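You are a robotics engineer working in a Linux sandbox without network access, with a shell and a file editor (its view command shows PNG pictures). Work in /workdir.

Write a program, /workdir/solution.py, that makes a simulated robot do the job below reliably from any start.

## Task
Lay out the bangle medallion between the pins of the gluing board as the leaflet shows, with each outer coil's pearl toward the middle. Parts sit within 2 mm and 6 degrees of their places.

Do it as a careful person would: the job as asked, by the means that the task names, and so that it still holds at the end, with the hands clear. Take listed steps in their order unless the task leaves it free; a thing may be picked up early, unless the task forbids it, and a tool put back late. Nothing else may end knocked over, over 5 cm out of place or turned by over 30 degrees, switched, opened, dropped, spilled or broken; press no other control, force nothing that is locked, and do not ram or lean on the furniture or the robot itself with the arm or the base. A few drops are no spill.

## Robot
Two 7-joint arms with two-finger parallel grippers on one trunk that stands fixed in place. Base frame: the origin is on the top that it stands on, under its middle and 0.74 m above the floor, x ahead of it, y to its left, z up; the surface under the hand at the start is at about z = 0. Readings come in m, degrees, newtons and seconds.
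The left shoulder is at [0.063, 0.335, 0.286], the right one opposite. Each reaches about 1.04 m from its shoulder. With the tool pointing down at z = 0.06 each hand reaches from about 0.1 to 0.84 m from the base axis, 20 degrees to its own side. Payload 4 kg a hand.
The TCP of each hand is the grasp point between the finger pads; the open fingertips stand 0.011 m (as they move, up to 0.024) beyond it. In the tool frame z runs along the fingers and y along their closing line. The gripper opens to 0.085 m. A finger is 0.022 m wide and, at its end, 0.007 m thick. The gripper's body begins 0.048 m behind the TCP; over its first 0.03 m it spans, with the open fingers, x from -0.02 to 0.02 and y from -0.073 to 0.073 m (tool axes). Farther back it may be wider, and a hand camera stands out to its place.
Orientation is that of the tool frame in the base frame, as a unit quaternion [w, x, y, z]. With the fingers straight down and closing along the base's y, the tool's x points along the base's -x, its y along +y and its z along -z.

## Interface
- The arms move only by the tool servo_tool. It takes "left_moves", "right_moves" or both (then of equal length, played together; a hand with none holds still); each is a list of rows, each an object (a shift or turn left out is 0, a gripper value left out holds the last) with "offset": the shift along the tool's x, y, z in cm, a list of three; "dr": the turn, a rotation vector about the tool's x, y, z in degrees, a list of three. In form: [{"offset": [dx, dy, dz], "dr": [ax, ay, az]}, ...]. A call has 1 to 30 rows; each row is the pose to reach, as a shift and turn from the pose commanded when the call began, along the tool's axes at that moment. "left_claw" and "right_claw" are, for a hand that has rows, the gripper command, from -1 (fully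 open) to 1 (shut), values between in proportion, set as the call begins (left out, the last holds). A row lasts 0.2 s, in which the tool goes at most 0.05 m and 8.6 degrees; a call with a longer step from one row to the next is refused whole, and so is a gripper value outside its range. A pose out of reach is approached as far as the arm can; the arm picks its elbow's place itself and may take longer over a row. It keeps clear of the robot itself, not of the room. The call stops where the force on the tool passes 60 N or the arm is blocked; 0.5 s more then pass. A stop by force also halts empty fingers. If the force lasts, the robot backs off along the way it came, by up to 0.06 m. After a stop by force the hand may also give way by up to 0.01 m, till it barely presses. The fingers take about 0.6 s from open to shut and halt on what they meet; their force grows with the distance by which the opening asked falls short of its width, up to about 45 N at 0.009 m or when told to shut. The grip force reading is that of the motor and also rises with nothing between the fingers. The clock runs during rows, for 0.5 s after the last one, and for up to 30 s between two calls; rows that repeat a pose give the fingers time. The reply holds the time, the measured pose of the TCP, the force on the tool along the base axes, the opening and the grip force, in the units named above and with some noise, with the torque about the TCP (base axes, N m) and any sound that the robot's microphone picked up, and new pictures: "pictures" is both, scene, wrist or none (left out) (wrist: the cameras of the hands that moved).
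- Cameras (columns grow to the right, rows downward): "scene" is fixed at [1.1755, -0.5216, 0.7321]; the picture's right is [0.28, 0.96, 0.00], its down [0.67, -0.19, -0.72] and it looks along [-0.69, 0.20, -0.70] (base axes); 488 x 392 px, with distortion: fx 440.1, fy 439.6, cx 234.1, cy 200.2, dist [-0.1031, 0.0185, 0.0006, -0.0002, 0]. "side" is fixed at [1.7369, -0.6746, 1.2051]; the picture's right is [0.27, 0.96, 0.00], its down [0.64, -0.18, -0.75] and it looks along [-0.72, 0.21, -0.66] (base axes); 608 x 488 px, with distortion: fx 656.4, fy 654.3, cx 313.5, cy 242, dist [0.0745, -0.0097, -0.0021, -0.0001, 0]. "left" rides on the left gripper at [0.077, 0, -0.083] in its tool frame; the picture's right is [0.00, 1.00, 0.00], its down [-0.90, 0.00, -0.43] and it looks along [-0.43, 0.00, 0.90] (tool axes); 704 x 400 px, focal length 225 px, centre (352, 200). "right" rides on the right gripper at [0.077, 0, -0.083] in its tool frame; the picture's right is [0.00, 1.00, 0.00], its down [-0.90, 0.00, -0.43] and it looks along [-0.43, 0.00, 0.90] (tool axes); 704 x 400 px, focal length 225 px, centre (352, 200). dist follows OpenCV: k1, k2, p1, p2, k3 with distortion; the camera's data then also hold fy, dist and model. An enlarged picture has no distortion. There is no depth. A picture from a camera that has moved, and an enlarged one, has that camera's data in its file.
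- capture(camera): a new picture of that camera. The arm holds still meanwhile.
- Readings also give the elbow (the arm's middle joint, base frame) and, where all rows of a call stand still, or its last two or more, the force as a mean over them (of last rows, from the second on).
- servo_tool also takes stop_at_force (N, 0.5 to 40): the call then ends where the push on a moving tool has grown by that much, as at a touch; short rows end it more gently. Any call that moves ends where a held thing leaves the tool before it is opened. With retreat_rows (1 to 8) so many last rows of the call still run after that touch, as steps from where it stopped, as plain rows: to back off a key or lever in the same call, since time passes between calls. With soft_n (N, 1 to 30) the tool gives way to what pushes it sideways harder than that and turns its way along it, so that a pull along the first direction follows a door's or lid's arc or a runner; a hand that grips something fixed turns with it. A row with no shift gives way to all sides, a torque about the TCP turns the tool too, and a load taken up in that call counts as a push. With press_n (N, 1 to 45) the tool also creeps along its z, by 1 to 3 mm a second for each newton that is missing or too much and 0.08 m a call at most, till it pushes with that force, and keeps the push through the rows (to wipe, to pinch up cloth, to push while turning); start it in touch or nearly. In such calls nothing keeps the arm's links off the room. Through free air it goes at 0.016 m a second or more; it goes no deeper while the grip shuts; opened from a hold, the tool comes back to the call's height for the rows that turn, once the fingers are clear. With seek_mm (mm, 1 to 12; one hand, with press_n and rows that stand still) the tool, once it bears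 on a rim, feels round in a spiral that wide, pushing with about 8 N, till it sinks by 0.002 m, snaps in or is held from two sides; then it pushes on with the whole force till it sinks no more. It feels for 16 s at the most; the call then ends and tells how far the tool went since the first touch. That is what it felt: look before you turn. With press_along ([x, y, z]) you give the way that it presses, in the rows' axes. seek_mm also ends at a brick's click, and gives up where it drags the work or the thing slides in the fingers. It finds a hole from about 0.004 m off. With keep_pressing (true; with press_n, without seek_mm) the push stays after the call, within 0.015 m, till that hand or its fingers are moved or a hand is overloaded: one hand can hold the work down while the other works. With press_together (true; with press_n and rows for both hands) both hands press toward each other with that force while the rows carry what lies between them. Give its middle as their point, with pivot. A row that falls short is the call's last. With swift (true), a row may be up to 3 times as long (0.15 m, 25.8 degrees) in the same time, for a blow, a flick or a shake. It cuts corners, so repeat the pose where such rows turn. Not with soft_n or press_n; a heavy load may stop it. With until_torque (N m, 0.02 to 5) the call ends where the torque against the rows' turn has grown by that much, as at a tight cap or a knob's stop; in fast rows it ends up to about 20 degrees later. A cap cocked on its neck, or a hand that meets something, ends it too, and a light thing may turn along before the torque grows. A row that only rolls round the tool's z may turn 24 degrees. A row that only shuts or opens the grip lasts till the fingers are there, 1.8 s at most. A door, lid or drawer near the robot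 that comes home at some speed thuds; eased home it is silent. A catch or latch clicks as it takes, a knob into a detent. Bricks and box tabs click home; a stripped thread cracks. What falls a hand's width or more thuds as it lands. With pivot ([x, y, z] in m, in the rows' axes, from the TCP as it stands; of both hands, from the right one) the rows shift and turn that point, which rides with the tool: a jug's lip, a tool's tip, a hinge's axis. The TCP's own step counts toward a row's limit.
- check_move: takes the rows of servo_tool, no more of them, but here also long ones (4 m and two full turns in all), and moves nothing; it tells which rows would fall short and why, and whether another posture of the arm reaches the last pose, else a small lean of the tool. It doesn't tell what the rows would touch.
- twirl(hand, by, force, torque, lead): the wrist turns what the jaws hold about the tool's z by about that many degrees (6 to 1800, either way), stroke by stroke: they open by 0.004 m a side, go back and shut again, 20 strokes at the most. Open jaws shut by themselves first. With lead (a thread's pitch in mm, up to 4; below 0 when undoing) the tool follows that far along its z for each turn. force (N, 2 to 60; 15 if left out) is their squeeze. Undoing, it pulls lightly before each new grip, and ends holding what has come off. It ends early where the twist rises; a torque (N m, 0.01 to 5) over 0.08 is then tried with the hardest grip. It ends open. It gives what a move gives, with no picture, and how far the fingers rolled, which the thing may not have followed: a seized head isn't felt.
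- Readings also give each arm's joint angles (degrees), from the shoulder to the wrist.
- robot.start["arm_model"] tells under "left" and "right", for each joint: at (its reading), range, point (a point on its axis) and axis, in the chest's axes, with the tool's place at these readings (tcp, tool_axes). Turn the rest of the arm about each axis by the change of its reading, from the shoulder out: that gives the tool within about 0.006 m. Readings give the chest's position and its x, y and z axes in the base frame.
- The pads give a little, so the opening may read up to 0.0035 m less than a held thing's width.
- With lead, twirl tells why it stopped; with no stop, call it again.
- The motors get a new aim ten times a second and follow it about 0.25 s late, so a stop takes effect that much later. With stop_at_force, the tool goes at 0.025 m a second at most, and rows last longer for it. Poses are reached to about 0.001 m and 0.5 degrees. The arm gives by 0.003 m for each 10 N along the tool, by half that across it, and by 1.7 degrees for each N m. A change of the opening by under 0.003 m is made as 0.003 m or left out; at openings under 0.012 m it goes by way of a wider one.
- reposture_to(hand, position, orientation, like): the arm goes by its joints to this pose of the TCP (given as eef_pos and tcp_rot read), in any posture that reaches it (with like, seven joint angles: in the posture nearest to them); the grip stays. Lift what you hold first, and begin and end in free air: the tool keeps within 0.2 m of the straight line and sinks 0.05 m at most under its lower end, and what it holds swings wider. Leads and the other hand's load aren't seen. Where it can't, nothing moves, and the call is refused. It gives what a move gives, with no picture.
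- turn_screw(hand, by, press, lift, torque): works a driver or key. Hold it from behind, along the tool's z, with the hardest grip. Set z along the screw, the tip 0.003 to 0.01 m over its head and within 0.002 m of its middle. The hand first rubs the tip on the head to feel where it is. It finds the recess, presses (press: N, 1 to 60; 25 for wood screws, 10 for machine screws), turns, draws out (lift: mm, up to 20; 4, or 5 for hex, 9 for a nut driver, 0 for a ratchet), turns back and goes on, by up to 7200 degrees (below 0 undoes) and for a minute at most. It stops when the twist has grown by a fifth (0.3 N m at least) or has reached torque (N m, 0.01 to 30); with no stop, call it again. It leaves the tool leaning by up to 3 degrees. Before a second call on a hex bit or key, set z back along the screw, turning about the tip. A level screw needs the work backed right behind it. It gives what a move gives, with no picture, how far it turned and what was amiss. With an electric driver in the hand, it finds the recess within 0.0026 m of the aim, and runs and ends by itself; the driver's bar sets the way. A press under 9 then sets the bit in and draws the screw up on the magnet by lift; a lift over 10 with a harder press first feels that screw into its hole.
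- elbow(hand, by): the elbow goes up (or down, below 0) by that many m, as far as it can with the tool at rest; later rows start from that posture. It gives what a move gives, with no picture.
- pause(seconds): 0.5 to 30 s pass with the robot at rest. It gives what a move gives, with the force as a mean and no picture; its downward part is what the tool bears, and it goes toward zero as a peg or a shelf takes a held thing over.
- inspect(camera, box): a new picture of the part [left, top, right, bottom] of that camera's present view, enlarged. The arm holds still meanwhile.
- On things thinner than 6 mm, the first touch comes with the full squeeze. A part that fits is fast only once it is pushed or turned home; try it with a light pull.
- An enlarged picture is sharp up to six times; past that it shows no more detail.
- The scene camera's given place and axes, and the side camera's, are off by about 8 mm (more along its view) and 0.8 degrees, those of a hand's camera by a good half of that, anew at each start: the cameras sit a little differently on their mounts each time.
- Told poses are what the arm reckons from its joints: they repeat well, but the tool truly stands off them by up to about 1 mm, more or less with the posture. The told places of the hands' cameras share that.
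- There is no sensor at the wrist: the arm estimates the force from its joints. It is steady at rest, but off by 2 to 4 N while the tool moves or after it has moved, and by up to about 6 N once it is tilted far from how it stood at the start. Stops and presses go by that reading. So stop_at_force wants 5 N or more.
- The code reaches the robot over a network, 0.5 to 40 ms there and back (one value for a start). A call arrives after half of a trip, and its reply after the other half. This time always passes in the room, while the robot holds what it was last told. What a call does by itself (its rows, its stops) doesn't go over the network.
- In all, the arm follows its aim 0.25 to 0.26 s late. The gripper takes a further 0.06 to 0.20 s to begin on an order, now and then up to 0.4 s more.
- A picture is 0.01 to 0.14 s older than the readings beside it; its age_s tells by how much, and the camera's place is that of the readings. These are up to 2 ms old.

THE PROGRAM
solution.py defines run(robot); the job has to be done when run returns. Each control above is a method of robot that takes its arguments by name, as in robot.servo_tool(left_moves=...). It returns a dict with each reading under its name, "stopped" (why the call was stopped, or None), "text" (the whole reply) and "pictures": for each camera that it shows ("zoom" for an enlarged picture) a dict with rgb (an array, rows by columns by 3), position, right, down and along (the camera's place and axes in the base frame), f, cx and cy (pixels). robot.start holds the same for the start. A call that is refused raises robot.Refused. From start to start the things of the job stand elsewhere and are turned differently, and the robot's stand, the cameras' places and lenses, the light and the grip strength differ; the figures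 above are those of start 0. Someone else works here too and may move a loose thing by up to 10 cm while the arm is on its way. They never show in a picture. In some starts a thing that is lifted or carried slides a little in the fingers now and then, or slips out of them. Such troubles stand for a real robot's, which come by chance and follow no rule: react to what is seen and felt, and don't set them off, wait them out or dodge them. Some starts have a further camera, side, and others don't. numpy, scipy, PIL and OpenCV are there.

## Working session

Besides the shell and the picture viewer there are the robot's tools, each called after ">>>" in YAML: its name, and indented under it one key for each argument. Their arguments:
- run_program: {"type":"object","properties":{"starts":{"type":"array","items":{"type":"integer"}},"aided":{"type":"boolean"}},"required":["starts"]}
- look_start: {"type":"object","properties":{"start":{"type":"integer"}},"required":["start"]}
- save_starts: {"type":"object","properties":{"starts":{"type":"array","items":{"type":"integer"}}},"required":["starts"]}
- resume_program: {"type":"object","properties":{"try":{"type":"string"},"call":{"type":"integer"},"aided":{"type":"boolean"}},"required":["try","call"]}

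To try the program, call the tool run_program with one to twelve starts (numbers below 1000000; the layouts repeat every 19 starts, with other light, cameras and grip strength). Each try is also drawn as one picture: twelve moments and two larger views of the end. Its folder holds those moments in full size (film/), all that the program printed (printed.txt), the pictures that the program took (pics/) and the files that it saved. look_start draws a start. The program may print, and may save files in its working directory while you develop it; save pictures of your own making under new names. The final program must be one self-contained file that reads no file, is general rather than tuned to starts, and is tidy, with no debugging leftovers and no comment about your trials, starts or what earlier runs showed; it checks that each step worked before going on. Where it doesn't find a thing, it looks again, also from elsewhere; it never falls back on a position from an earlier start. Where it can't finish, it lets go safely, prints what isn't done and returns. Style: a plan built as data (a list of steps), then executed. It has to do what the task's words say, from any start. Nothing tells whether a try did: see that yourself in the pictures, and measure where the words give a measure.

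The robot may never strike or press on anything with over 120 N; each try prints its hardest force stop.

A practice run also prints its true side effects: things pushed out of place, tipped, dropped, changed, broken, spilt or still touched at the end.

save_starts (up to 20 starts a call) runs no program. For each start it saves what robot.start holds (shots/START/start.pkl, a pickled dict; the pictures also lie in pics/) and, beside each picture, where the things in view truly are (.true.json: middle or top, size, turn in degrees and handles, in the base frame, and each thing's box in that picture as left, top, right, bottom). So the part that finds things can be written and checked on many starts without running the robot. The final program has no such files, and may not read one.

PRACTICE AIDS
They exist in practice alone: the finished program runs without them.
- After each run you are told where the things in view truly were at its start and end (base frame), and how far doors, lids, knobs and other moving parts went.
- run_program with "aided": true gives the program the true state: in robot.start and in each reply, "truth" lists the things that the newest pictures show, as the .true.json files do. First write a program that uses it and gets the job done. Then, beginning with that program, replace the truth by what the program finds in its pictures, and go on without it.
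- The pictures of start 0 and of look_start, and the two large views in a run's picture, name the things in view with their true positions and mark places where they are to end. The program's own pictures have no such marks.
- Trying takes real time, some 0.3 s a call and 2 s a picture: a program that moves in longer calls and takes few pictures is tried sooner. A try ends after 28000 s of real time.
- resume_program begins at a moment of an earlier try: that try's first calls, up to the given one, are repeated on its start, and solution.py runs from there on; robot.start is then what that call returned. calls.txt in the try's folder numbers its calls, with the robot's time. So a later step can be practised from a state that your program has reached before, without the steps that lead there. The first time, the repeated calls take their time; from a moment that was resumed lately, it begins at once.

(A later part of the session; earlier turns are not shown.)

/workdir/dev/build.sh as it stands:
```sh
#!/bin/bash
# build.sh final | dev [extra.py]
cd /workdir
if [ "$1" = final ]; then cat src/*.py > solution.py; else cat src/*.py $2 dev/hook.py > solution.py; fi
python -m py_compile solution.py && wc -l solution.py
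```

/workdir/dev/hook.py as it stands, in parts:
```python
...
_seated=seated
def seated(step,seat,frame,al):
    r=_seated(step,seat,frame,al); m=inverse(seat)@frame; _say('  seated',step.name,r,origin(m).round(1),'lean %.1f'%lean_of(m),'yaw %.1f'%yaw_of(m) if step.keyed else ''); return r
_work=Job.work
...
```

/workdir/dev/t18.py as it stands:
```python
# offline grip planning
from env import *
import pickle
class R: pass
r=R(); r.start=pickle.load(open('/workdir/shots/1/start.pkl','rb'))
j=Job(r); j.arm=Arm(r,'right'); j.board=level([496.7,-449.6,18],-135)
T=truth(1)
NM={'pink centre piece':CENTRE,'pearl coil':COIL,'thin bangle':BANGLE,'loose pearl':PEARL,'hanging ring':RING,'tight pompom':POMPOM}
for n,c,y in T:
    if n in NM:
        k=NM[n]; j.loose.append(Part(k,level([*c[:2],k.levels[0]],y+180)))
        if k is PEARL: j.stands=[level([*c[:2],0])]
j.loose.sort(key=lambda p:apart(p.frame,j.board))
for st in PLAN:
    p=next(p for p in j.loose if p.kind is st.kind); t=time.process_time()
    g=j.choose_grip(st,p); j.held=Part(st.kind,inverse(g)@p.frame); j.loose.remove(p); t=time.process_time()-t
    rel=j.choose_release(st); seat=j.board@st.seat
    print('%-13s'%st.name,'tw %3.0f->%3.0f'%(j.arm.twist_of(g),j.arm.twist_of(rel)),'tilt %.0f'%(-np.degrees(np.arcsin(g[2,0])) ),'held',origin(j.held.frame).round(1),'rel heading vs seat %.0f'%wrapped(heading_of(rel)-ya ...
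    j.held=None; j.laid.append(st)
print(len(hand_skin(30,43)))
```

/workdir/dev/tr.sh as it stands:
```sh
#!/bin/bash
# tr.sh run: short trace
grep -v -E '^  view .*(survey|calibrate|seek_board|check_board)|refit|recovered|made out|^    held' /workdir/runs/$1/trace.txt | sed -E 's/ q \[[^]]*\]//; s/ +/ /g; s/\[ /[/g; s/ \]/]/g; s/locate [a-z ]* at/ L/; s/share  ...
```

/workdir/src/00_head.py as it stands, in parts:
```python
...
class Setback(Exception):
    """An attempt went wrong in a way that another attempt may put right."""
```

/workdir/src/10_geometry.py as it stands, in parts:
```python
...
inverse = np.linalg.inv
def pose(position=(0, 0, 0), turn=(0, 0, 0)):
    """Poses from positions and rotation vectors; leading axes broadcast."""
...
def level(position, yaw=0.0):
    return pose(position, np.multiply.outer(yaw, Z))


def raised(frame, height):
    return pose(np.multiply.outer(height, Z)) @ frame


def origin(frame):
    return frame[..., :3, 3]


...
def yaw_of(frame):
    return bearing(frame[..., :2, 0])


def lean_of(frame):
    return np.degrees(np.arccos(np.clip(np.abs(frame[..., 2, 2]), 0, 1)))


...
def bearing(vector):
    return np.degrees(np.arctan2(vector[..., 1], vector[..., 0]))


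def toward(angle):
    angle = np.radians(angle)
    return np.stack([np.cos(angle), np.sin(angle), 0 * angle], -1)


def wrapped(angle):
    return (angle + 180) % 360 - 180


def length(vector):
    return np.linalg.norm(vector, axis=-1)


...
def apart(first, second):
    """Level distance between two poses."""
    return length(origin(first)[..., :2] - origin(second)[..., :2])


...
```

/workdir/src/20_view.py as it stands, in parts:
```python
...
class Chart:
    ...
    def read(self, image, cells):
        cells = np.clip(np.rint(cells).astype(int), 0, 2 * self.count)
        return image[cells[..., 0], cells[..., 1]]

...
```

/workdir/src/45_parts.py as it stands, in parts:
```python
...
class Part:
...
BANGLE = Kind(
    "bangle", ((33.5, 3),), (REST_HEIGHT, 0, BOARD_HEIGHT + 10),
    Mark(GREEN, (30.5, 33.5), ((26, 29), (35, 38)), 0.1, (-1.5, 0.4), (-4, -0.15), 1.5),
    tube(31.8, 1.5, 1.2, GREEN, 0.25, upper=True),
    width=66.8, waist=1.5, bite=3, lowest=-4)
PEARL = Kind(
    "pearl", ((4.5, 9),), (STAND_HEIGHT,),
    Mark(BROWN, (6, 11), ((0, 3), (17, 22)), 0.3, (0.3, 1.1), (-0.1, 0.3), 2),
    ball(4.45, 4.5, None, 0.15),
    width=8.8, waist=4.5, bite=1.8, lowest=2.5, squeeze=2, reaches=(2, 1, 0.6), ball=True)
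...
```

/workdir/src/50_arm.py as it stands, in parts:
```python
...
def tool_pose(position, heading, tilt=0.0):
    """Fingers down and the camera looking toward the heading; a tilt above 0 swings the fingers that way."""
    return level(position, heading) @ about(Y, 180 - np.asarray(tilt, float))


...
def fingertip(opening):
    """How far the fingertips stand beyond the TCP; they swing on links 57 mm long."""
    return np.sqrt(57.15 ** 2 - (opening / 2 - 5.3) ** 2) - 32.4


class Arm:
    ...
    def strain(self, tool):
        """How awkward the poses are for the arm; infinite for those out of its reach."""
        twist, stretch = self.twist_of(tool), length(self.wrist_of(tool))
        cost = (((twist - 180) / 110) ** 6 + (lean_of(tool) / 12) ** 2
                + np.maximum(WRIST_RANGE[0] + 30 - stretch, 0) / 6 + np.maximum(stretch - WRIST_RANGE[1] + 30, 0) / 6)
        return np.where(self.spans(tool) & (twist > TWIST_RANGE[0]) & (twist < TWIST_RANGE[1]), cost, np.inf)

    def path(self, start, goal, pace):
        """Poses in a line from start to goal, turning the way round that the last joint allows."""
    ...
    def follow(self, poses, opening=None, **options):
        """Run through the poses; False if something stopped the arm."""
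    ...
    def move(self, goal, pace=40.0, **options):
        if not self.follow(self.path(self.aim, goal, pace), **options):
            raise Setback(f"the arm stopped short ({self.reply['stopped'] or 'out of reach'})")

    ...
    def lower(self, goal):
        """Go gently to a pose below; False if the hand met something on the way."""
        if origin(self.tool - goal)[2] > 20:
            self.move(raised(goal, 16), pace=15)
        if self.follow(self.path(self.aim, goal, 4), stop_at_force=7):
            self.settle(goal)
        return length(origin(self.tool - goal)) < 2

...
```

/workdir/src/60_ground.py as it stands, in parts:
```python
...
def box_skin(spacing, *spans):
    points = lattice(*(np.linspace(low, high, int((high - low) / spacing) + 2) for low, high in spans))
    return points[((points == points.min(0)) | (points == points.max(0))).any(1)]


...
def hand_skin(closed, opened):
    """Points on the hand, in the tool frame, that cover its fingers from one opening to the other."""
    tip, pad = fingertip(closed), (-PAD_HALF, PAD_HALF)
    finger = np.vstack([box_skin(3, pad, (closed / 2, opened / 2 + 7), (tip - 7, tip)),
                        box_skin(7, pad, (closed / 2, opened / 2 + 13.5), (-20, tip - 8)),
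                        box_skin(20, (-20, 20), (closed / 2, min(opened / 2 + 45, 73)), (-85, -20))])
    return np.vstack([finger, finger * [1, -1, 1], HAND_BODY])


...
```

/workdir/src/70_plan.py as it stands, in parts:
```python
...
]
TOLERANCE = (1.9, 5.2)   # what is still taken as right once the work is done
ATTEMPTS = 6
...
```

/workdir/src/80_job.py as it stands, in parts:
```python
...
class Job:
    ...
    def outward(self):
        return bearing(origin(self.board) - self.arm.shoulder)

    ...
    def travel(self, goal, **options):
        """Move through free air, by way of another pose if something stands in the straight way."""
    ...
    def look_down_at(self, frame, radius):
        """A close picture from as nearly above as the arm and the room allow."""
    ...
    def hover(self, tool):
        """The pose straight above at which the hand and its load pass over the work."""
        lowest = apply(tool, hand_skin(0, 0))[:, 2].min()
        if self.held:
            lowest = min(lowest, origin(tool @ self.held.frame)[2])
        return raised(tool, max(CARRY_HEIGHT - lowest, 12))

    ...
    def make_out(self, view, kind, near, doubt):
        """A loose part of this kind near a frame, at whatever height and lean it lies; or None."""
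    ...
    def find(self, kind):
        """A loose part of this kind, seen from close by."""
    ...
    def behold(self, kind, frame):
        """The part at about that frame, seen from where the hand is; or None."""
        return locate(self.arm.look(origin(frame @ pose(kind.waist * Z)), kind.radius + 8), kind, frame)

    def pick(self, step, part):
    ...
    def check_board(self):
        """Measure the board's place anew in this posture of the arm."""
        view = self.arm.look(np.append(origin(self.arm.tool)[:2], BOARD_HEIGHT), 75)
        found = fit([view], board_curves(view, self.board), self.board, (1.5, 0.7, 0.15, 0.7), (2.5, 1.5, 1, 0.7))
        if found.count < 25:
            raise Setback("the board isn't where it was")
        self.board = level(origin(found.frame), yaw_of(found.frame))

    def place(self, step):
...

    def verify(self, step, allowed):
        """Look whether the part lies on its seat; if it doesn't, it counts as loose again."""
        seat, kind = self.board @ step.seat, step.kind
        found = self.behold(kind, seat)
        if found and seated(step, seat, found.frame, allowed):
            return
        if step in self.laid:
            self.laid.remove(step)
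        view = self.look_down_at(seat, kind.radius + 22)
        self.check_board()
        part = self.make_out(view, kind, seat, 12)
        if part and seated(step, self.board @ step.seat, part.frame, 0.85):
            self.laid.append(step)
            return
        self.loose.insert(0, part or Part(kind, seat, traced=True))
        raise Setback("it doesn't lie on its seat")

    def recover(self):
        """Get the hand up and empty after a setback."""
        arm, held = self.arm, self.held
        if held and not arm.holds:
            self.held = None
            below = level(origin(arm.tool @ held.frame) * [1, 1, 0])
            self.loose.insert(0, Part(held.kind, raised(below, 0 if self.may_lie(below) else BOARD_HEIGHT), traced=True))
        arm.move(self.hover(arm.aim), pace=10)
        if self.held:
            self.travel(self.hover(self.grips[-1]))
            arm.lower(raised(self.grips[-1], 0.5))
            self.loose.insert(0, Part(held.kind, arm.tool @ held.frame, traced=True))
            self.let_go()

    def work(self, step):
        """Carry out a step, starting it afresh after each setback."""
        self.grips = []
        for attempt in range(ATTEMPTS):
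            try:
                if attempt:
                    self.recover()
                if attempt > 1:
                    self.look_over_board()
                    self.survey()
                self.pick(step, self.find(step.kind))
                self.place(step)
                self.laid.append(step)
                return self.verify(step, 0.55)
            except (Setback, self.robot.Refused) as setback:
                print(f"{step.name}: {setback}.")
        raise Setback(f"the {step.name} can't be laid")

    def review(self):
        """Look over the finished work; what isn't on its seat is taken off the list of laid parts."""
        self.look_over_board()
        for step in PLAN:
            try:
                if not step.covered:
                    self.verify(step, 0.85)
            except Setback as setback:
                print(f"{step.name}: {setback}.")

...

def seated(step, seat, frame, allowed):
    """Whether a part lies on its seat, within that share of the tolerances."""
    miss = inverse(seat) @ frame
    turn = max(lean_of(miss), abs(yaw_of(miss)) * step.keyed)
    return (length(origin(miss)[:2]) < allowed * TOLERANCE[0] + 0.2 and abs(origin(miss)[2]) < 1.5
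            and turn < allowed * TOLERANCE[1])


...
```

View /workdir/dev/a.png

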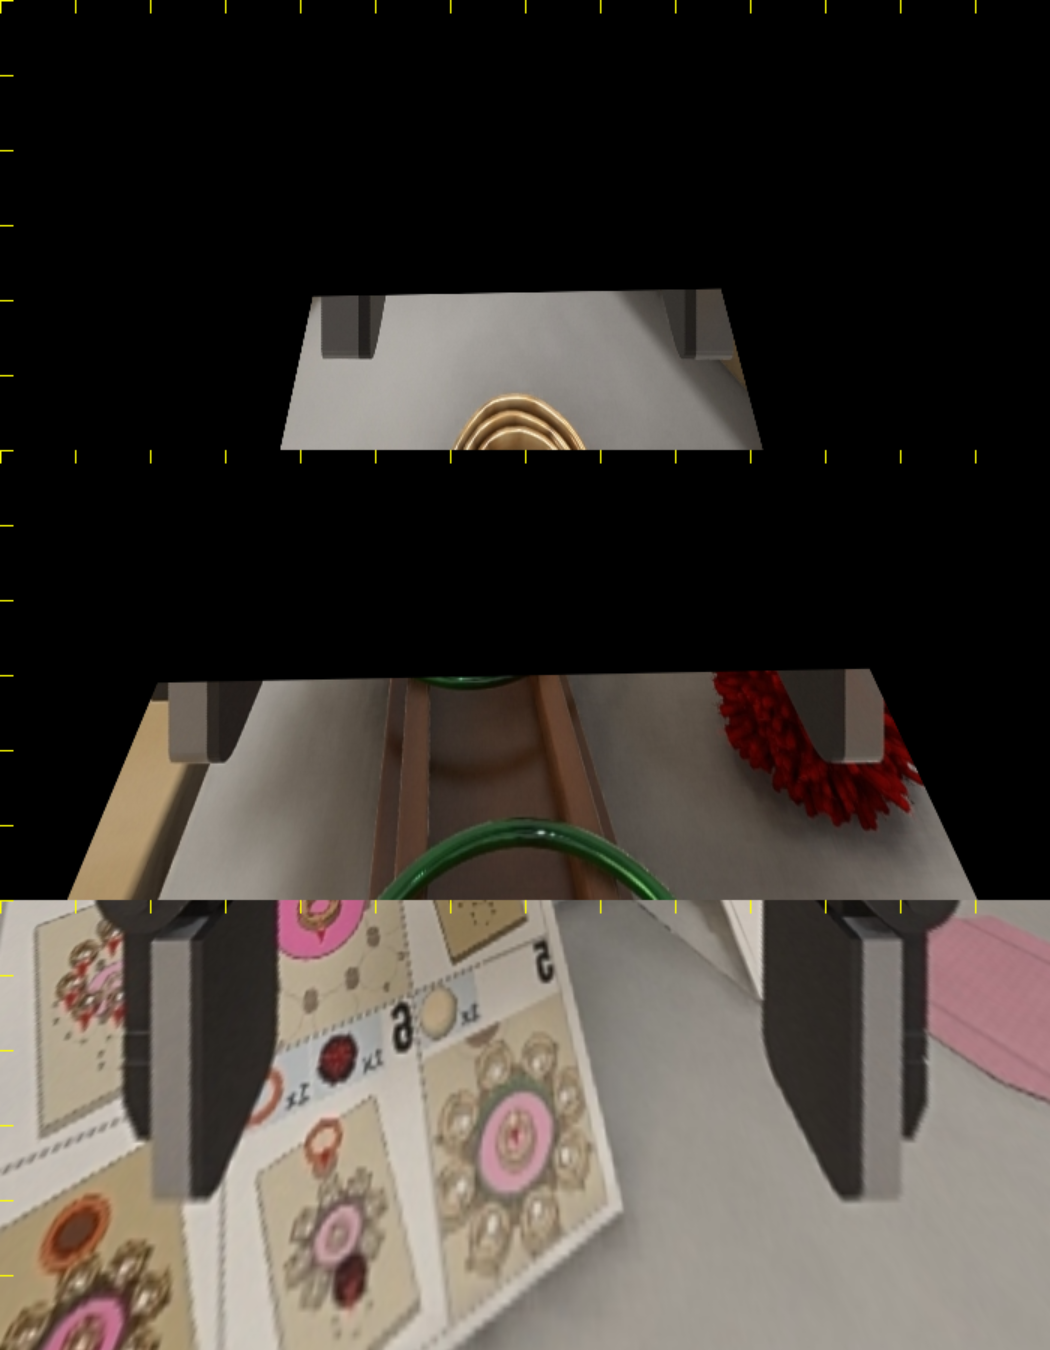

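```bash
cd /workdir && python - <<'E'
def sub(f,a,b):
    s=open(f).read(); assert s.count(a)==1,(f,a,s.count(a)); open(f,'w').write(s.replace(a,b))
P='src/80_job.py'
s=open(P).read()
a=s.index('    def verify('); b=s.index('    def recover(')
s=s[:a]+'''    def free_bangle(self, step):
        """Push a bangle that has caught on a coil toward its low side, from within, so that it falls into place."""
        arm, opening = self.arm, 38.5
        upright = tool_pose(origin(self.board) + 65 * Z, self.outward() + 180)
        self.travel(upright, opening=opening)
        self.check_board()
        seat = self.board @ step.seat
        found = self.behold(BANGLE, raised(seat, 3))
        if not found:
            raise Setback("it is no longer where it was")
        downhill = yaw_of(seat) + 45 * round(wrapped(bearing(found.frame[:3, 2]) - yaw_of(seat)) / 45)
        height = origin(seat)[2] + BANGLE.waist + fingertip(opening)
        tools = tool_pose([*origin(found.frame)[:2], height], downhill + np.array([-90, 90]))
        inside = tools[arm.strain(tools).argmin()]
        self.travel(self.hover(inside))
        if not arm.lower(inside):
            raise Setback("the fingers met something")
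        pushed = pose((origin(seat - inside) + 3.2 * toward(downhill)) * [1, 1, 0]) @ inside
        arm.follow(arm.path(arm.aim, pushed, 1), stop_at_force=6)
        arm.move(inside, pace=2)
        arm.move(self.hover(inside), pace=8)

    def verify(self, step, play, turn):
        """Look whether the part lies on its seat; if it doesn't, it counts as loose again."""
        seat, kind = self.board @ step.seat, step.kind
        found = self.behold(kind, seat)
        if found and seated(step, seat, found.frame, play, turn):
            return
        self.laid.remove(step)
        view = self.look_down_at(seat, kind.radius + 22)
        self.check_board()
        part = self.make_out(view, kind, seat, 12)
        if not (part and seated(step, self.board @ step.seat, part.frame, play, turn)):
            self.loose.insert(0, part or Part(kind, seat, traced=True))
            raise Setback("it doesn't lie on its seat")
        self.laid.append(step)

'''+s[b:]
open(P,'w').write(s)
sub(P,'''                self.pick(step, self.find(step.kind))
                self.place(step)
                self.laid.append(step)
                return self.verify(step, 0.55)
''','''                part = self.find(step.kind)
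                if step.kind is BANGLE and apart(part.frame, self.board) < 3:
                    self.free_bangle(step)
                    self.loose.remove(part)
                else:
                    self.pick(step, part)
                    self.place(step)
                self.laid.append(step)
                return self.verify(step, *((step.play, 3.5) if attempt < 2 else TOLERANCE))
''')
sub(P,'self.verify(step, 0.85)','self.verify(step, *TOLERANCE)')
sub(P,'''def seated(step, seat, frame, allowed):
    """Whether a part lies on its seat, within that share of the tolerances."""
    miss = inverse(seat) @ frame
    turn = max(lean_of(miss), abs(yaw_of(miss)) * step.keyed)
    return (length(origin(miss)[:2]) < allowed * TOLERANCE[0] + 0.2 and abs(origin(miss)[2]) < 1.5
            and turn < allowed * TOLERANCE[1])''','''def seated(step, seat, frame, play, turn):
    """Whether a part lies on its seat, within that play and that turn."""
    miss = inverse(seat) @ frame
    return (apart(seat, frame) < play and abs(origin(miss)[2]) < 1.6
            and max(lean_of(miss), abs(yaw_of(miss)) * step.keyed) < turn)''')
sub('src/70_plan.py','TOLERANCE = (1.9, 5.2)','TOLERANCE = (1.8, 5.0)')
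sub('dev/hook.py','''def seated(step,seat,frame,al):
    r=_seated(step,seat,frame,al);''','''def seated(step,seat,frame,*al):
    r=_seated(step,seat,frame,*al);''')
sub('src/60_ground.py','box_skin(7, pad, (closed / 2, opened / 2 + 13.5), (-20, tip - 8)),','box_skin(5, pad, (closed / 2, opened / 2 + 7), (-20, tip - 10)),\n                        box_skin(4, (-8, 8), (opened / 2 + 10, opened / 2 + 13.5), (-20, tip - 7)),')
sub('dev/t18.py',"j.loose.sort(","j.loose.append(Part(PEARL,level([469,-291,12]))); j.stands=[level([469,-291,0])]\nj.loose.sort(")
E
cd dev && python t18.py && cd .. && dev/build.sh dev
```

```text
centre piece  tw 107-> 94 tilt 0 held [ 0.   0.  27.5] rel heading vs seat -146 drop 0.4 cpu 0.5
coil 1        tw  99->243 tilt 0 held [ 6.2  0.  29. ] rel heading vs seat 177 drop 0.4 cpu 0.5
coil 2        tw  76->118 tilt -5 held [-7.   0.  28.9] rel heading vs seat 10 drop 0.5 cpu 0.7
coil 3        tw  88->264 tilt -10 held [-7.8  0.  28.8] rel heading vs seat 106 drop 0.4 cpu 1.6
coil 4        tw 134->202 tilt -5 held [-7.  -0.  28.9] rel heading vs seat 8 drop 0.5 cpu 0.6
coil 5        tw 188-> 59 tilt -5 held [ 5.5  0.  28.9] rel heading vs seat -172 drop 0.4 cpu 1.7
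coil 6        tw 104->289 tilt -5 held [-7.  -0.  28.9] rel heading vs seat 8 drop 0.5 cpu 0.9
coil 7        tw  90->152 tilt 0 held [ 7.8  0.  29. ] rel heading vs seat -174 drop 0.4 cpu 0.9
coil 8        tw 247->120 tilt -5 held [-7.   0.  28.9] rel heading vs seat 106 drop 0.9 cpu 1.9
bangle 1      tw 182-> 89 tilt 10 held [ 0.3  0.  15.8] rel heading vs seat -158 drop 14.7 cpu 0.7
bangle 2      tw 106-> 92 tilt 0 held [ 0.   0.  15.9] rel heading vs seat -148 drop 11.3 cpu 1.1
bangle 3      tw 180->114 tilt 20 held [ 7.4  0.  15.8] rel heading vs seat -138 drop 6.5 cpu 0.7
pearl         tw 104-> 95 tilt 0 held [ 0.   0.  27.4] rel heading vs seat -145 drop 8.1 cpu 0.5
hanging ring  tw 107-> 90 tilt 0 held [-0.   0.  22.6] rel heading vs seat -160 drop 0.4 cpu 0.5
pompom        tw 167-> 95 tilt 5 held [ 1.5 -0.  32. ] rel heading vs seat -140 drop 0.4 cpu 0.5
1314
1373 solution.py
```

>>> run_program:
  starts: [1,5]
  aided: true

```text
start 1: the program ran to its end; ended at 1127 s after 967 calls; force stops 0; side effects: none; picture: runs/014_start1/film.png
truly, at the start (base frame, m): pink centre piece middle [0.471, -0.198, 0.006], turned -44.0 degrees; pearl coil middle [0.626, -0.338, 0.005], turned -53.0 degrees; pearl coil middle [0.658, -0.469, 0.005], turned 154.0 degrees; pearl coil middle [0.626, -0.521, 0.005], turned -130.0 degrees; pearl coil middle [0.735, -0.457, 0.005], turned -51.0 degrees; pearl coil middle [0.564, -0.565, 0.005], turned 78.0 degrees; pearl coil middle [0.624, -0.606, 0.005], turned -108.0 degrees; pearl coil middle [0.518, -0.627, 0.005], turned 147.0 degrees; pearl coil middle [0.682, -0.566, 0.005], turned 64.0 degrees; thin bangle middle [0.347, -0.234, 0.018], turned 138.0 degrees; thin bangle middle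 [0.281, -0.306, 0.018], turned 138.0 degrees; thin bangle middle [0.215, -0.379, 0.018], turned 138.0 degrees; hanging ring middle [0.387, -0.317, 0.004], turned 105.0 degrees; tight pompom middle [0.304, -0.405, 0.017], turned -93.0 degrees; medallion leaflet middle [0.223, -0.666, 0.133], turned 137.0 degrees; gluing board middle [0.497, -0.451, 0.016], turned 135.0 degrees
truly, at the end (base frame, m): pink centre piece middle [0.496, -0.451, 0.024], turned -74.0 degrees; pearl coil middle [0.546, -0.451, 0.023], turned 4.0 degrees; pearl coil middle [0.531, -0.486, 0.023], turned -45.0 degrees; pearl coil middle [0.496, -0.5, 0.023], turned -88.0 degrees; pearl coil middle [0.446, -0.451, 0.023], turned -179.0 degrees; pearl coil middle [0.461, -0.485, 0.023], turned -134.0 degrees; pearl coil middle [0.497, -0.402, 0.023], turned 90.0 degrees; pearl coil middle [0.532, -0.416, 0.023], turned 46.0 degrees; pearl coil middle [0.462, -0.416, 0.023], turned 137.0 degrees; thin bangle middle [0.497, -0.452, 0.024], turned 101.0 degrees; thin bangle middle [0.495, -0.451, 0.021], turned 123.0 degrees; thin bangle middle [0.497, -0.451, 0.027], turned 137.0 degrees; loose pearl middle [0.496, -0.451, 0.024], turned 122.0 degrees; hanging ring middle [0.433, -0.514, 0.022], turned 30.0 degrees; tight pompom middle [0.557, -0.39, 0.035], turned -79.0 degrees; gluing board middle [0.496, -0.451, 0.016], turned 135.0 degrees
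coil 3: it doesn't lie on its seat.
coil 6: it doesn't lie on its seat.
coil 6: it doesn't lie on its seat.
bangle 1: it doesn't lie on its seat.
bangle 1: the fingers can't get at it.
bangle 1: the fingers can't get at it.
bangle 1: the fingers met something.
bangle 1: the fingers met something.
bangle 2: the fingers closed on nothing.
bangle 3: it doesn't lie on its seat.
bangle 3: it doesn't lie on its seat.
hanging ring: the board isn't where it was.
pompom: it doesn't lie on its seat.
bangle 3: it doesn't lie on its seat.
bangle 3: it doesn't lie on its seat.
hanging ring: no loose hanging ring is in sight.
hanging ring: no loose hanging ring is in sight.
hanging ring: no loose hanging ring is in sight.
hanging ring: no loose hanging ring is in sight.
hanging ring: no loose hanging ring is in sight.
hanging ring: no loose hanging ring is in sight.
Stopping: the hanging ring can't be laid.
Not done: hanging ring, pompom.
real 699 s, 427 pictures

start 5: the program ran to its end; ended at 616 s after 587 calls; force stops 0; side effects: none; picture: runs/014_start5/film.png
truly, at the start (base frame, m): pink centre piece middle [0.302, 0.409, 0.006], turned -66.0 degrees; pearl coil middle [0.508, 0.624, 0.005], turned 48.0 degrees; pearl coil middle [0.589, 0.661, 0.005], turned -70.0 degrees; pearl coil middle [0.536, 0.574, 0.005], turned -34.0 degrees; pearl coil middle [0.621, 0.613, 0.005], turned 44.0 degrees; pearl coil middle [0.605, 0.52, 0.005], turned 162.0 degrees; pearl coil middle [0.744, 0.447, 0.005], turned -34.0 degrees; pearl coil middle [0.663, 0.323, 0.005], turned -156.0 degrees; pearl coil middle [0.709, 0.505, 0.005], turned 130.0 degrees; thin bangle middle [0.287, 0.283, 0.018], turned -132.0 degrees; thin bangle middle [0.359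, 0.217, 0.018], turned -132.0 degrees; thin bangle middle [0.431, 0.151, 0.018], turned -132.0 degrees; loose pearl middle [0.432, 0.317, 0.017], turned -129.0 degrees; hanging ring middle [0.439, 0.595, 0.004], turned -53.0 degrees; tight pompom middle [0.537, 0.211, 0.017], turned -80.0 degrees; bangle rest middle [0.359, 0.217, 0.008], turned -132.0 degrees
truly, at the end (base frame, m): pink centre piece middle [0.522, 0.427, 0.024], turned -72.0 degrees; pearl coil middle [0.522, 0.476, 0.023], turned 92.0 degrees; pearl coil middle [0.522, 0.377, 0.023], turned -90.0 degrees; pearl coil middle [0.571, 0.426, 0.023], turned -2.0 degrees; pearl coil middle [0.472, 0.426, 0.023], turned 180.0 degrees; pearl coil middle [0.557, 0.391, 0.023], turned -46.0 degrees; pearl coil middle [0.487, 0.391, 0.023], turned -130.0 degrees; pearl coil middle [0.557, 0.46, 0.023], turned 44.0 degrees; pearl coil middle [0.487, 0.461, 0.023], turned 134.0 degrees; thin bangle middle [0.522, 0.425, 0.024], turned -86.0 degrees; thin bangle middle [0.521, 0.427, 0.021], turned -95.0 degrees; thin bangle middle [0.522, 0.425, 0.027], turned -96.0 degrees; loose pearl middle [0.522, 0.426, 0.024], turned -114.0 degrees; hanging ring middle [0.585, 0.363, 0.022], turned -83.0 degrees; tight pompom middle [0.461, 0.487, 0.035], turned -55.0 degrees; gluing board middle [0.522, 0.426, 0.016], turned -135.0 degrees
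bangle 1: it doesn't lie on its seat.
bangle 1: the fingers met something.
pompom: the board isn't where it was.
coil 7: it doesn't lie on its seat.
coil 7: the board isn't where it was.
coil 7: the fingers can't get at it.
coil 7: the fingers can't get at it.
coil 7: the fingers can't get at it.
coil 7: the fingers can't get at it.
coil 7: the fingers can't get at it.
Stopping: the coil 7 can't be laid.
Not done: coil 7.
real 396 s, 217 pictures
```

```bash
cd /workdir && grep -E '^==|seated|!!|STOPPED|^  grip|lower False' runs/014_start1/trace.txt | cut -c1-150 | head -110
```

```text
== centre piece
  grip p[ 471.5 -196.7   27.9] h125 tw106 lean0 wr439 held [ 0.  -0.  27.5] cpu 0.4
  seated centre piece True [0.3 0.2 0.4] lean 0.0 
== coil 1
  grip p[ 566.7 -557.    29.7] h80 tw104 lean0 wr557 held [ 6.2  0.  29. ] cpu 0.3
  seated coil 1 True [0.1 0.  0. ] lean 0.0 yaw 0.0
== coil 2
  grip p[ 624.5 -524.7   30.5] h60 tw76 lean5 wr605 held [-7.  -0.  28.9] cpu 1.1
  seated coil 2 True [-0.2  0.5  0.3] lean 0.0 yaw 1.2
== coil 3
  grip p[ 657.1 -469.6   29.9] h80 tw88 lean10 wr616 held [-7.8 -0.  28.8] cpu 1.6
  seated coil 3 False [-0.3  0.2  0.7] lean 0.0 yaw -4.2
  seated coil 3 False [ 0.2  0.4 -0.1] lean 0.0 yaw -4.1
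  grip p[ 537.7 -489.1   48.4] h145 tw163 lean0 wr509 held [-7.8 -0.  30. ] cpu 0.6
  seated coil 3 True [-0.1  0.4  0.5] lean 0.0 yaw -0.7
== coil 4
  grip p[ 631.1 -341.4   29.6] h135 tw136 lean0 wr575 held [-6.2 -0.  29. ] cpu 0.4
  seated coil 4 True [-0.4 -0.1  0.9] lean 0.0 yaw 3.0
== coil 5
  grip p[ 510.2 -622.    28.9] h155 tw188 lean5 wr511 held [ 5.5  0.  28.9] cpu 1.9
  seated coil 5 True [-0.5  0.2  1. ] lean 0.0 yaw 0.5
== coil 6
  grip p[ 623.4 -611.1   29.5] h80 tw106 lean0 wr631 held [-6.2 -0.  29. ] cpu 0.7
  seated coil 6 False [-0.4 -0.   1.1] lean 0.0 yaw 5.0
  seated coil 6 False [0.3 0.1 0.7] lean 0.0 yaw 4.1
  grip p[ 495.  -394.3   48.1] h-75 tw296 lean5 wr457 held [-8.6 -0.  28.9] cpu 0.6
  seated coil 6 False [-0.1 -0.2  1.7] lean 1.4 yaw -0.7
  seated coil 6 False [ 1.  -0.2  1.4] lean 0.0 yaw -1.1
  grip p[ 503.7 -403.6   49. ] h160 tw169 lean0 wr456 held [-7.8  0.  30. ] cpu 0.6
  seated coil 6 True [0.6 1.2 0.5] lean 0.0 yaw 0.2
== coil 7
  grip p[ 685.3 -556.9   29.8] h70 tw89 lean0 wr667 held [ 7.8  0.  29. ] cpu 1.1
  seated coil 7 True [0.1 0.5 0.4] lean 0.0 yaw 2.2
== coil 8
  grip p[ 738.3 -451.9   30.7] h-125 tw249 lean10 wr671 held [-9.4  0.  28.8] cpu 1.6
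  seated coil 8 True [ 0.2 -0.   0.8] lean 0.0 yaw 1.2
== bangle 1
  grip p[ 284.1 -303.4   32.4] h-155 tw194 lean10 wr285 held [ 0.3  0.1 15.8] cpu 0.4
  seated bangle 1 False [ 0.1 -0.5  7.4] lean 9.4 
  seated bangle 1 False [ 2.2 -2.6  7.9] lean 6.7 
!! choose_grip the fingers can't get at it
!! pick the fingers can't get at it
!! choose_grip the fingers can't get at it
!! pick the fingers can't get at it
    STOPPED stopped in row 4 (right hand): the force on the tool changed by as much as was asked; the commanded pose now lies on the row's line, as fa
    lower False err [-0.4 -0.2  4.1] F [-1.7 -0.8  0.5]
    lower False err [1.2 0.1 2.7] F [-0.5  0.8  8. ]
  seated bangle 1 True [ 1.2 -1.   1. ] lean 0.0 
== bangle 2
  grip p[ 351.  -236.3   34.1] h130 tw107 lean5 wr305 held [-6.8  0.  15.9] cpu 0.3
  grip p[ 347.8 -232.9   34.2] h110 tw91 lean0 wr312 held [ 0.1  0.  16.6] cpu 0.5
    STOPPED stopped in row 4 (right hand): the held thing left the tool; the commanded pose is now the measured one p[ 347.7 -234.2   36.4] h110 tw91 
!! pick the fingers closed on nothing
  grip p[ 345.2 -232.5   34.2] h-65 tw275 lean0 wr310 held [-0.2 -0.  16.6] cpu 0.3
  grip p[ 345.4 -232.5   33.3] h-110 tw230 lean0 wr310 held [ 0.  -0.  15.9] cpu 0.6
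  seated bangle 2 True [-0.8 -0.   1. ] lean 0.0 
== bangle 3
  grip p[ 214.6 -375.9   34.5] h140 tw165 lean20 wr264 held [ 7.4 -0.  15.8] cpu 0.4
  seated bangle 3 False [-0.4 -0.   1.8] lean 2.6 
  seated bangle 3 False [-1.2 -0.2  2.9] lean 4.9 
  seated bangle 3 True [0.1 1.  1.5] lean 1.7 
== pearl
  grip p[ 468.3 -289.6   39.4] h155 tw149 lean0 wr417 held [ 0.  -0.  27.4] cpu 0.5
  seated pearl True [-0.4 -0.   0. ] lean 0.0 
== hanging ring
  grip p[ 388.1 -315.5   23. ] h155 tw152 lean0 wr334 held [-0.  -0.  22.6] cpu 0.5
  seated hanging ring True [ 0.2 -0.1  0.2] lean 0.0 
== pompom
  grip p[ 305.1 -404.1   32.1] h155 tw172 lean5 wr288 held [ 1.5 -0.  32. ] cpu 0.5
  seated pompom True [-0.2  1.1 -0.1] lean 0.0 
== review
  seated coil 1 True [-0.8  0.3  1.3] lean 0.0 yaw -0.3
  seated coil 2 True [0.2 0.7 1.3] lean 0.0 yaw 0.5
  seated coil 3 True [-0.2  0.6  1.2] lean 0.0 yaw 2.7
  seated coil 4 True [-0.8  0.1  1.1] lean 0.0 yaw 1.5
  seated coil 5 True [0.1 0.2 1.3] lean 0.0 yaw 1.5
  seated coil 6 True [ 0.4 -0.1  1.1] lean 0.0 yaw 3.5
  seated coil 7 True [ 0.  -0.   1.4] lean 0.0 yaw 0.2
  seated coil 8 True [ 0.2 -0.5  1.5] lean 0.0 yaw 3.7
  seated bangle 3 False [-0.5 -1.2  2. ] lean 10.3 
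  seated bangle 3 False [ 0.2 -0.1  2.9] lean 0.0 
  seated pearl True [-0.   0.3  0. ] lean 0.0 
  seated pompom False [-3.6 -0.4 -0. ] lean 0.0 
== bangle 3
  seated bangle 3 False [ 0.1 -0.5  1.7] lean 0.0 
  seated bangle 3 False [ 0.5 -0.8  2.9] lean 0.0 
  seated bangle 3 False [1.1 1.2 2.1] lean 0.0 
  seated bangle 3 False [2.8 0.2 3.3] lean 13.9 
  seated bangle 3 True [0.3 0.2 0.9] lean 0.0 
== hanging ring
!! find no loose hanging ring is in sight
!! find no loose hanging ring is in sight
!! find no loose hanging ring is in sight
!! find no loose hanging ring is in sight
!! find no loose hanging ring is in sight
!! find no loose hanging ring is in sight
```

View /workdir/runs/014_start1/film.png

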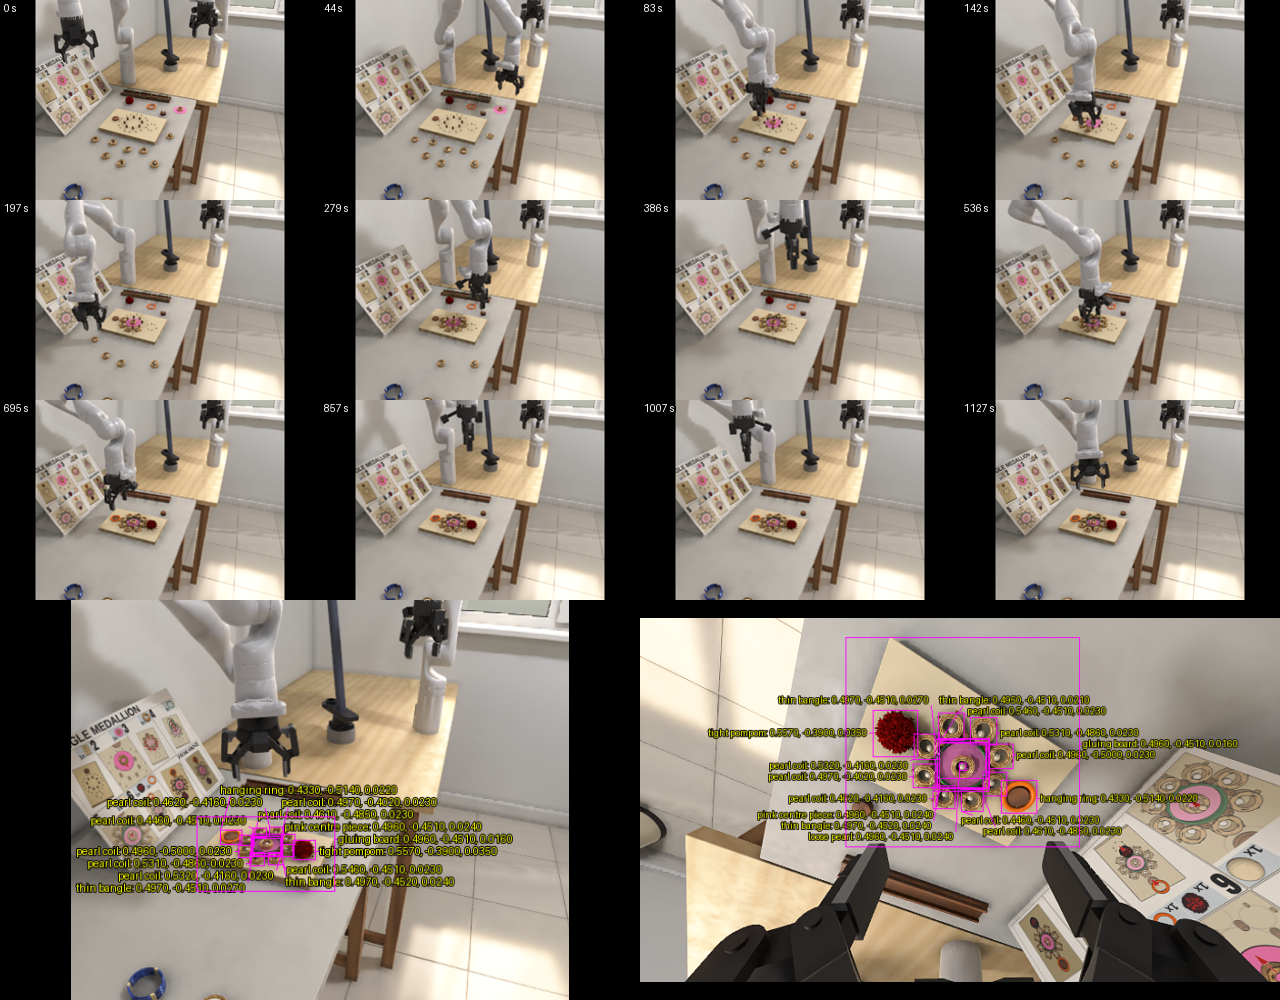

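```bash
cd /workdir && W=150 dev/tr.sh 014_start1 | sed -n '/== coil 3/,/== coil 7/p' | grep -v -E '^ view .*(down|pick|verify)' | head -90
```

```text
== coil 3
  L [657.5 -466.9 0.2] yaw -26.3 lean 0.0 moved [0.6 2.5 0.2] -26.3 0.98/122 T d[-0.5 2.1] z0 dyaw -0.3
 grip p[657.1 -469.6 29.9] h80 tw88 lean10 held [-7.8 -0 28.8] cpu 1.6
  L [657.5 -466.9 0.3] yaw -25.5 lean 0.0 moved [-0.1 0 0.1] 0.7 1.00/124 T d[-0.5 2.1] z0 dyaw 0.5
 lower True err [0.2 0.4 -0.3] F [-2.8 1.2 0.2]
 picked op 28.8/16 [-7.4 0.2 28.6]
 board [496.78 -448.86 18.35] -134.92 0.49/196
 view 35 hold c105 t129 p[533.3 -483.4 77.2] h-119 tw265 lean10 F [1.2 1.5 0.4] op 28.8/17
  L [533.8 -483.4 48.1] yaw 133.9 lean 0.2 moved [1.5 2 0.3] -1.2 0.95/118 T d[0.8 1.6] z1 dyaw -0.1
 lower True err [0.3 0 0.3] F [0.8 1.1 1.3]
 view 36 hold c109 t132 p[531.5 -483.7 58.2] h-119 tw265 lean10 F [0.8 1.1 1.3] op 28.8/16
  L [532.1 -484.1 28.9] yaw 133.3 lean 0.2 moved [-0.1 -0.2 -0.2] -1.7 0.94/116 T d[1.1 0.9] z1 dyaw -0.7 tilt 1
  L [531.9 -484.2 19] yaw 130.8 lean 0.0 moved [0 -0.4 0.7] -4.2 0.98/122 T d[0.9 0.8] z1 dyaw -1.2
 seated coil 3 False [-0.3 0.2 0.7] lean 0.0 yaw -4.2
 board [496.98 -449.5 18.36] -135.06 0.53/128
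  L [531.5 -484.6 18.2] yaw 130.8 lean 0.0 moved [-0.3 -0.8 -0.1] -4.3 0.99/123 T d[0.5 0.4] z0 dyaw -1.2
 seated coil 3 False [0.2 0.4 -0.1] lean 0.0 yaw -4.1
  L [531.3 -484.7 18.4] yaw 130.6 lean 0.0 moved [-0.2 -0 0.2] -0.2 0.97/120 T d[0.3 0.3] z0 dyaw -1.4
 grip p[537.7 -489.1 48.4] h145 tw163 lean0 held [-7.8 -0 30] cpu 0.6
  L [531.7 -483.9 18] yaw 131.3 lean 0.0 moved [0.3 0.8 -0.4] 0.7 0.98/121 T d[0.7 1.1] z-0 dyaw -0.7
 lower True err [-0.2 -0.2 0.6] F [0 0.3 0.9]
 picked op 29.6/18 [-7.8 -0.2 30.4]
 board [496.56 -449.14 17.71] -134.98 0.31/143
 view 43 hold c129 t149 p[539 -488.8 78.5] h150 tw167 lean0 F [0.4 1.8 -0.8] op 29.6/18
  L [532.8 -484.2 48.5] yaw 134.5 lean 0.0 moved [0.4 0.4 0.4] -0.3 0.84/104 T d[0.8 0.8] z0 dyaw -3.5 tilt 2
 lower True err [0.3 0.2 -0.2] F [0.1 -0.8 1.1]
 view 44 hold c135 t154 p[538.1 -488.5 48] h150 tw168 lean0 F [0.1 -0.8 1.1] op 29.6/18
  L [532.6 -484.6 18.7] yaw 140.0 lean 0.0 moved [0.7 -0.7 0.7] 4.8 0.94/116 T d[1.6 0.4] z1 dyaw 1.0 tilt 2
 lower True err [0.4 -0.1 0.7] F [-0.1 1.8 5.8]
 view 45 hold c143 t160 p[537.1 -488.6 48.1] h145 tw163 lean0 F [-0.1 1.8 5.8] op 29.6/19
  L [531.6 -483.5 18.6] yaw 134.6 lean 2.7 moved [-0.5 0.6 -0.2] -0.3 0.94/117 T d[0.6 1.5] z1 dyaw 0.6 tilt 3
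 lower True err [-0.2 -0.3 0] F [0.6 0.8 2]
 view 46 hold c149 t164 p[535.5 -489.3 47.9] h145 tw163 lean3 F [0.6 0.8 2] op 29.6/18
  L [531.4 -484.4 18.1] yaw 135.8 lean 0.1 moved [0 -0.1 -0] 0.8 0.95/118 T d[1.4 0.6] z0 dyaw 0.8
  L [531.4 -484.5 18.2] yaw 134.3 lean 0.0 moved [-0.2 -0.4 0.5] -0.7 0.98/121 T d[1.4 0.5] z0 dyaw -0.7
 seated coil 3 True [-0.1 0.4 0.5] lean 0.0 yaw -0.7
== coil 4
  L [626.7 -337 0.7] yaw 125.2 lean 0.0 moved [2.3 2.4 0.7] 125.2 1.00/124 T d[0.7 1] z1 dyaw -1.8
 grip p[631.1 -341.4 29.6] h135 tw136 lean0 held [-6.2 -0 29] cpu 0.4
  L [627.3 -337.5 1.3] yaw 123.2 lean 0.0 moved [0.6 -0.5 0.6] -2.0 0.95/118 T d[1.3 0.5] z1 dyaw -3.8
 lower True err [-0.1 0 -0.1] F [0.8 2.2 1.7]
 picked op 29.6/18 [-6.1 0.6 28.8]
 board [496.81 -449.28 17.99] -134.92 0.29/122
 view 51 hold c165 t182 p[551.1 -446.1 76.3] h-171 tw202 lean0 F [0.4 2.4 0.5] op 29.6/18
  L [544.9 -446.5 46] yaw 179.1 lean 0.4 moved [-0.4 1.1 -1.4] -0.5 0.89/110 T d[0.9 1.5] z0 dyaw -2.9 tilt 1
 lower True err [-0.2 0.1 -0] F [0.1 0.4 1.7]
 view 52 hold c170 t185 p[552.4 -448.5 48.6] h-170 tw203 lean0 F [0.1 0.4 1.7] op 29.2/18
  L [546.2 -448.9 18.5] yaw -176.7 lean 0.2 moved [0.1 0.3 0.1] 3.3 0.94/117 T d[1.2 1.1] z-1 dyaw 0.3
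  L [546.8 -449.1 18.9] yaw -176.9 lean 0.0 moved [0.4 0.1 0.9] 3.0 0.98/121 T d[1.8 1.9] z1 dyaw 0.1
 seated coil 4 True [-0.4 -0.1 0.9] lean 0.0 yaw 3.0
== coil 5
  L [517.4 -625.4 0.6] yaw -33.2 lean 0.0 moved [0.5 1.5 0.6] -33.2 1.00/124 T d[-0.6 1.6] z1 dyaw -0.2
 grip p[510.2 -622 28.9] h155 tw188 lean5 held [5.5 0 28.9] cpu 1.9
  L [517.7 -625.7 0.7] yaw -32.5 lean 0.0 moved [0.3 -0.3 0.1] 0.7 1.00/124 T d[-0.3 1.3] z1 dyaw 0.5
 lower True err [0.2 0.1 -0.6] F [-0.5 1.9 0.7]
 picked op 29.2/19 [5.2 0 29.5]
 board [496.95 -449.58 17.41] -134.94 0.43/135
 view 57 hold c186 t206 p[536 -407.8 76.9] h53 tw59 lean5 F [-0.4 0.4 0.2] op 29.2/18
  L [531.4 -413.4 47.9] yaw -130.7 lean 0.0 moved [0.1 0.6 -0.1] 4.0 0.93/115 T d[0.4 1.6] z1 dyaw 2.3 tilt 1
 lower True err [-0.3 0.3 -0.1] F [-1.8 1.3 2.3]
 view 58 hold c190 t208 p[536.6 -409 51.3] h49 tw55 lean5 F [-1.8 1.3 2.3] op 29.2/19
  L [531.3 -414 22.5] yaw -135.3 lean 0.2 moved [-0.3 0.2 0.2] -0.5 0.95/118 T d[0.3 2] z0 dyaw 1.7 tilt 1
  L [532.4 -414.4 18.4] yaw -134.4 lean 0.0 moved [0.5 0.2 1] 0.5 0.98/122 T d[0.4 1.6] z0 dyaw -0.4
 seated coil 5 True [-0.5 0.2 1] lean 0.0 yaw 0.5
== coil 6
  L [624.5 -605 0.6] yaw 70.5 lean 0.0 moved [1.3 -0.6 0.6] 70.5 0.99/123 T d[0.5 1] z1 dyaw -1.5
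 grip p[623.4 -611.1 29.5] h80 tw106 lean0 held [-6.2 -0 29] cpu 0.7
  L [624 -605.3 0.4] yaw 70.3 lean 0.0 moved [-0.5 -0.3 -0.1] -0.2 0.98/121 T d[0 0.7] z0 dyaw -1.7
 lower True err [0.1 -0.1 -0.1] F [-0.1 0.3 1.7]
 picked op 29.6/18 [-6.4 0.2 29.3]
 board [496.66 -449.81 17.59] -134.99 0.30/135
 view 63 hold c206 t228 p[495.7 -393.3 77.4] h-81 tw287 lean0 F [-1.6 -0.1 0.4] op 29.6/18
  L [497 -398 47.2] yaw -89.3 lean 0.2 moved [-0.1 1.7 -0.9] 1.0 0.90/112 T d[-0 2] z0 dyaw -1.3
 lower True err [-0.4 0.1 -0.2] F [-0.9 1.5 2.2]
 view 64 hold c209 t231 p[495.1 -395.6 52.8] h-80 tw288 lean0 F [-0.9 1.5 2.2] op 29.6/18
  L [496.5 -399.7 23.1] yaw -87.0 lean 0.1 moved [0.2 0.5 0.5] 2.7 0.90/112 T d[0.5 2.3] z0 dyaw 0.0
  L [496.6 -400 18.7] yaw -85.0 lean 0.0 moved [-0 0.4 1.1] 5.0 0.94/116 T d[0.6 3] z1 dyaw 0.0
 seated coil 6 False [-0.4 -0 1.1] lean 0.0 yaw 5.0
 board [496.39 -449.65 17.82] -134.89 0.45/191
  L [496.4 -400.4 18.6] yaw -85.8 lean 0.0 moved [-0.2 -0.1 1] 4.2 1.00/124 T d[0.4 2.6] z1 dyaw -0.8
 seated coil 6 False [0.3 0.1 0.7] lean 0.0 yaw 4.1
  L [496.6 -400.1 18.5] yaw -86.0 lean 0.0 moved [0.2 0.4 -0.1] -0.3 1.00/124 T d[0.6 2.9] z1 dyaw -1.0
 grip p[495 -394.3 48.1] h-75 tw296 lean5 held [-8.6 -0 28.9] cpu 0.6
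  L [496.8 -399.7 18.5] yaw -84.8 lean 0.0 moved [0.2 0.4 0] 1.2 0.96/119 T d[0.8 3.3] z1 dyaw 0.2
 lower True err [0.4 0.1 -0.2] F [-0.4 3 1.7]
 picked op 30.0/17 [-8.5 -0.4 28.6]
 board [496.39 -450.14 17.59] -134.96 0.32/133
 view 71 hold c229 t248 p[496 -394.8 78.1] h-79 tw292 lean5 F [0.2 1 0.5] op 30.0/16
  L [497.7 -400.4 49.4] yaw -91.8 lean 0.1 moved [1 0.4 0.5] -1.7 0.90/112 T d[0.7 2.6] z0 dyaw 0.2 tilt 1
 lower True err [-0.2 -0 -0.1] F [0 1.5 2.6]
```

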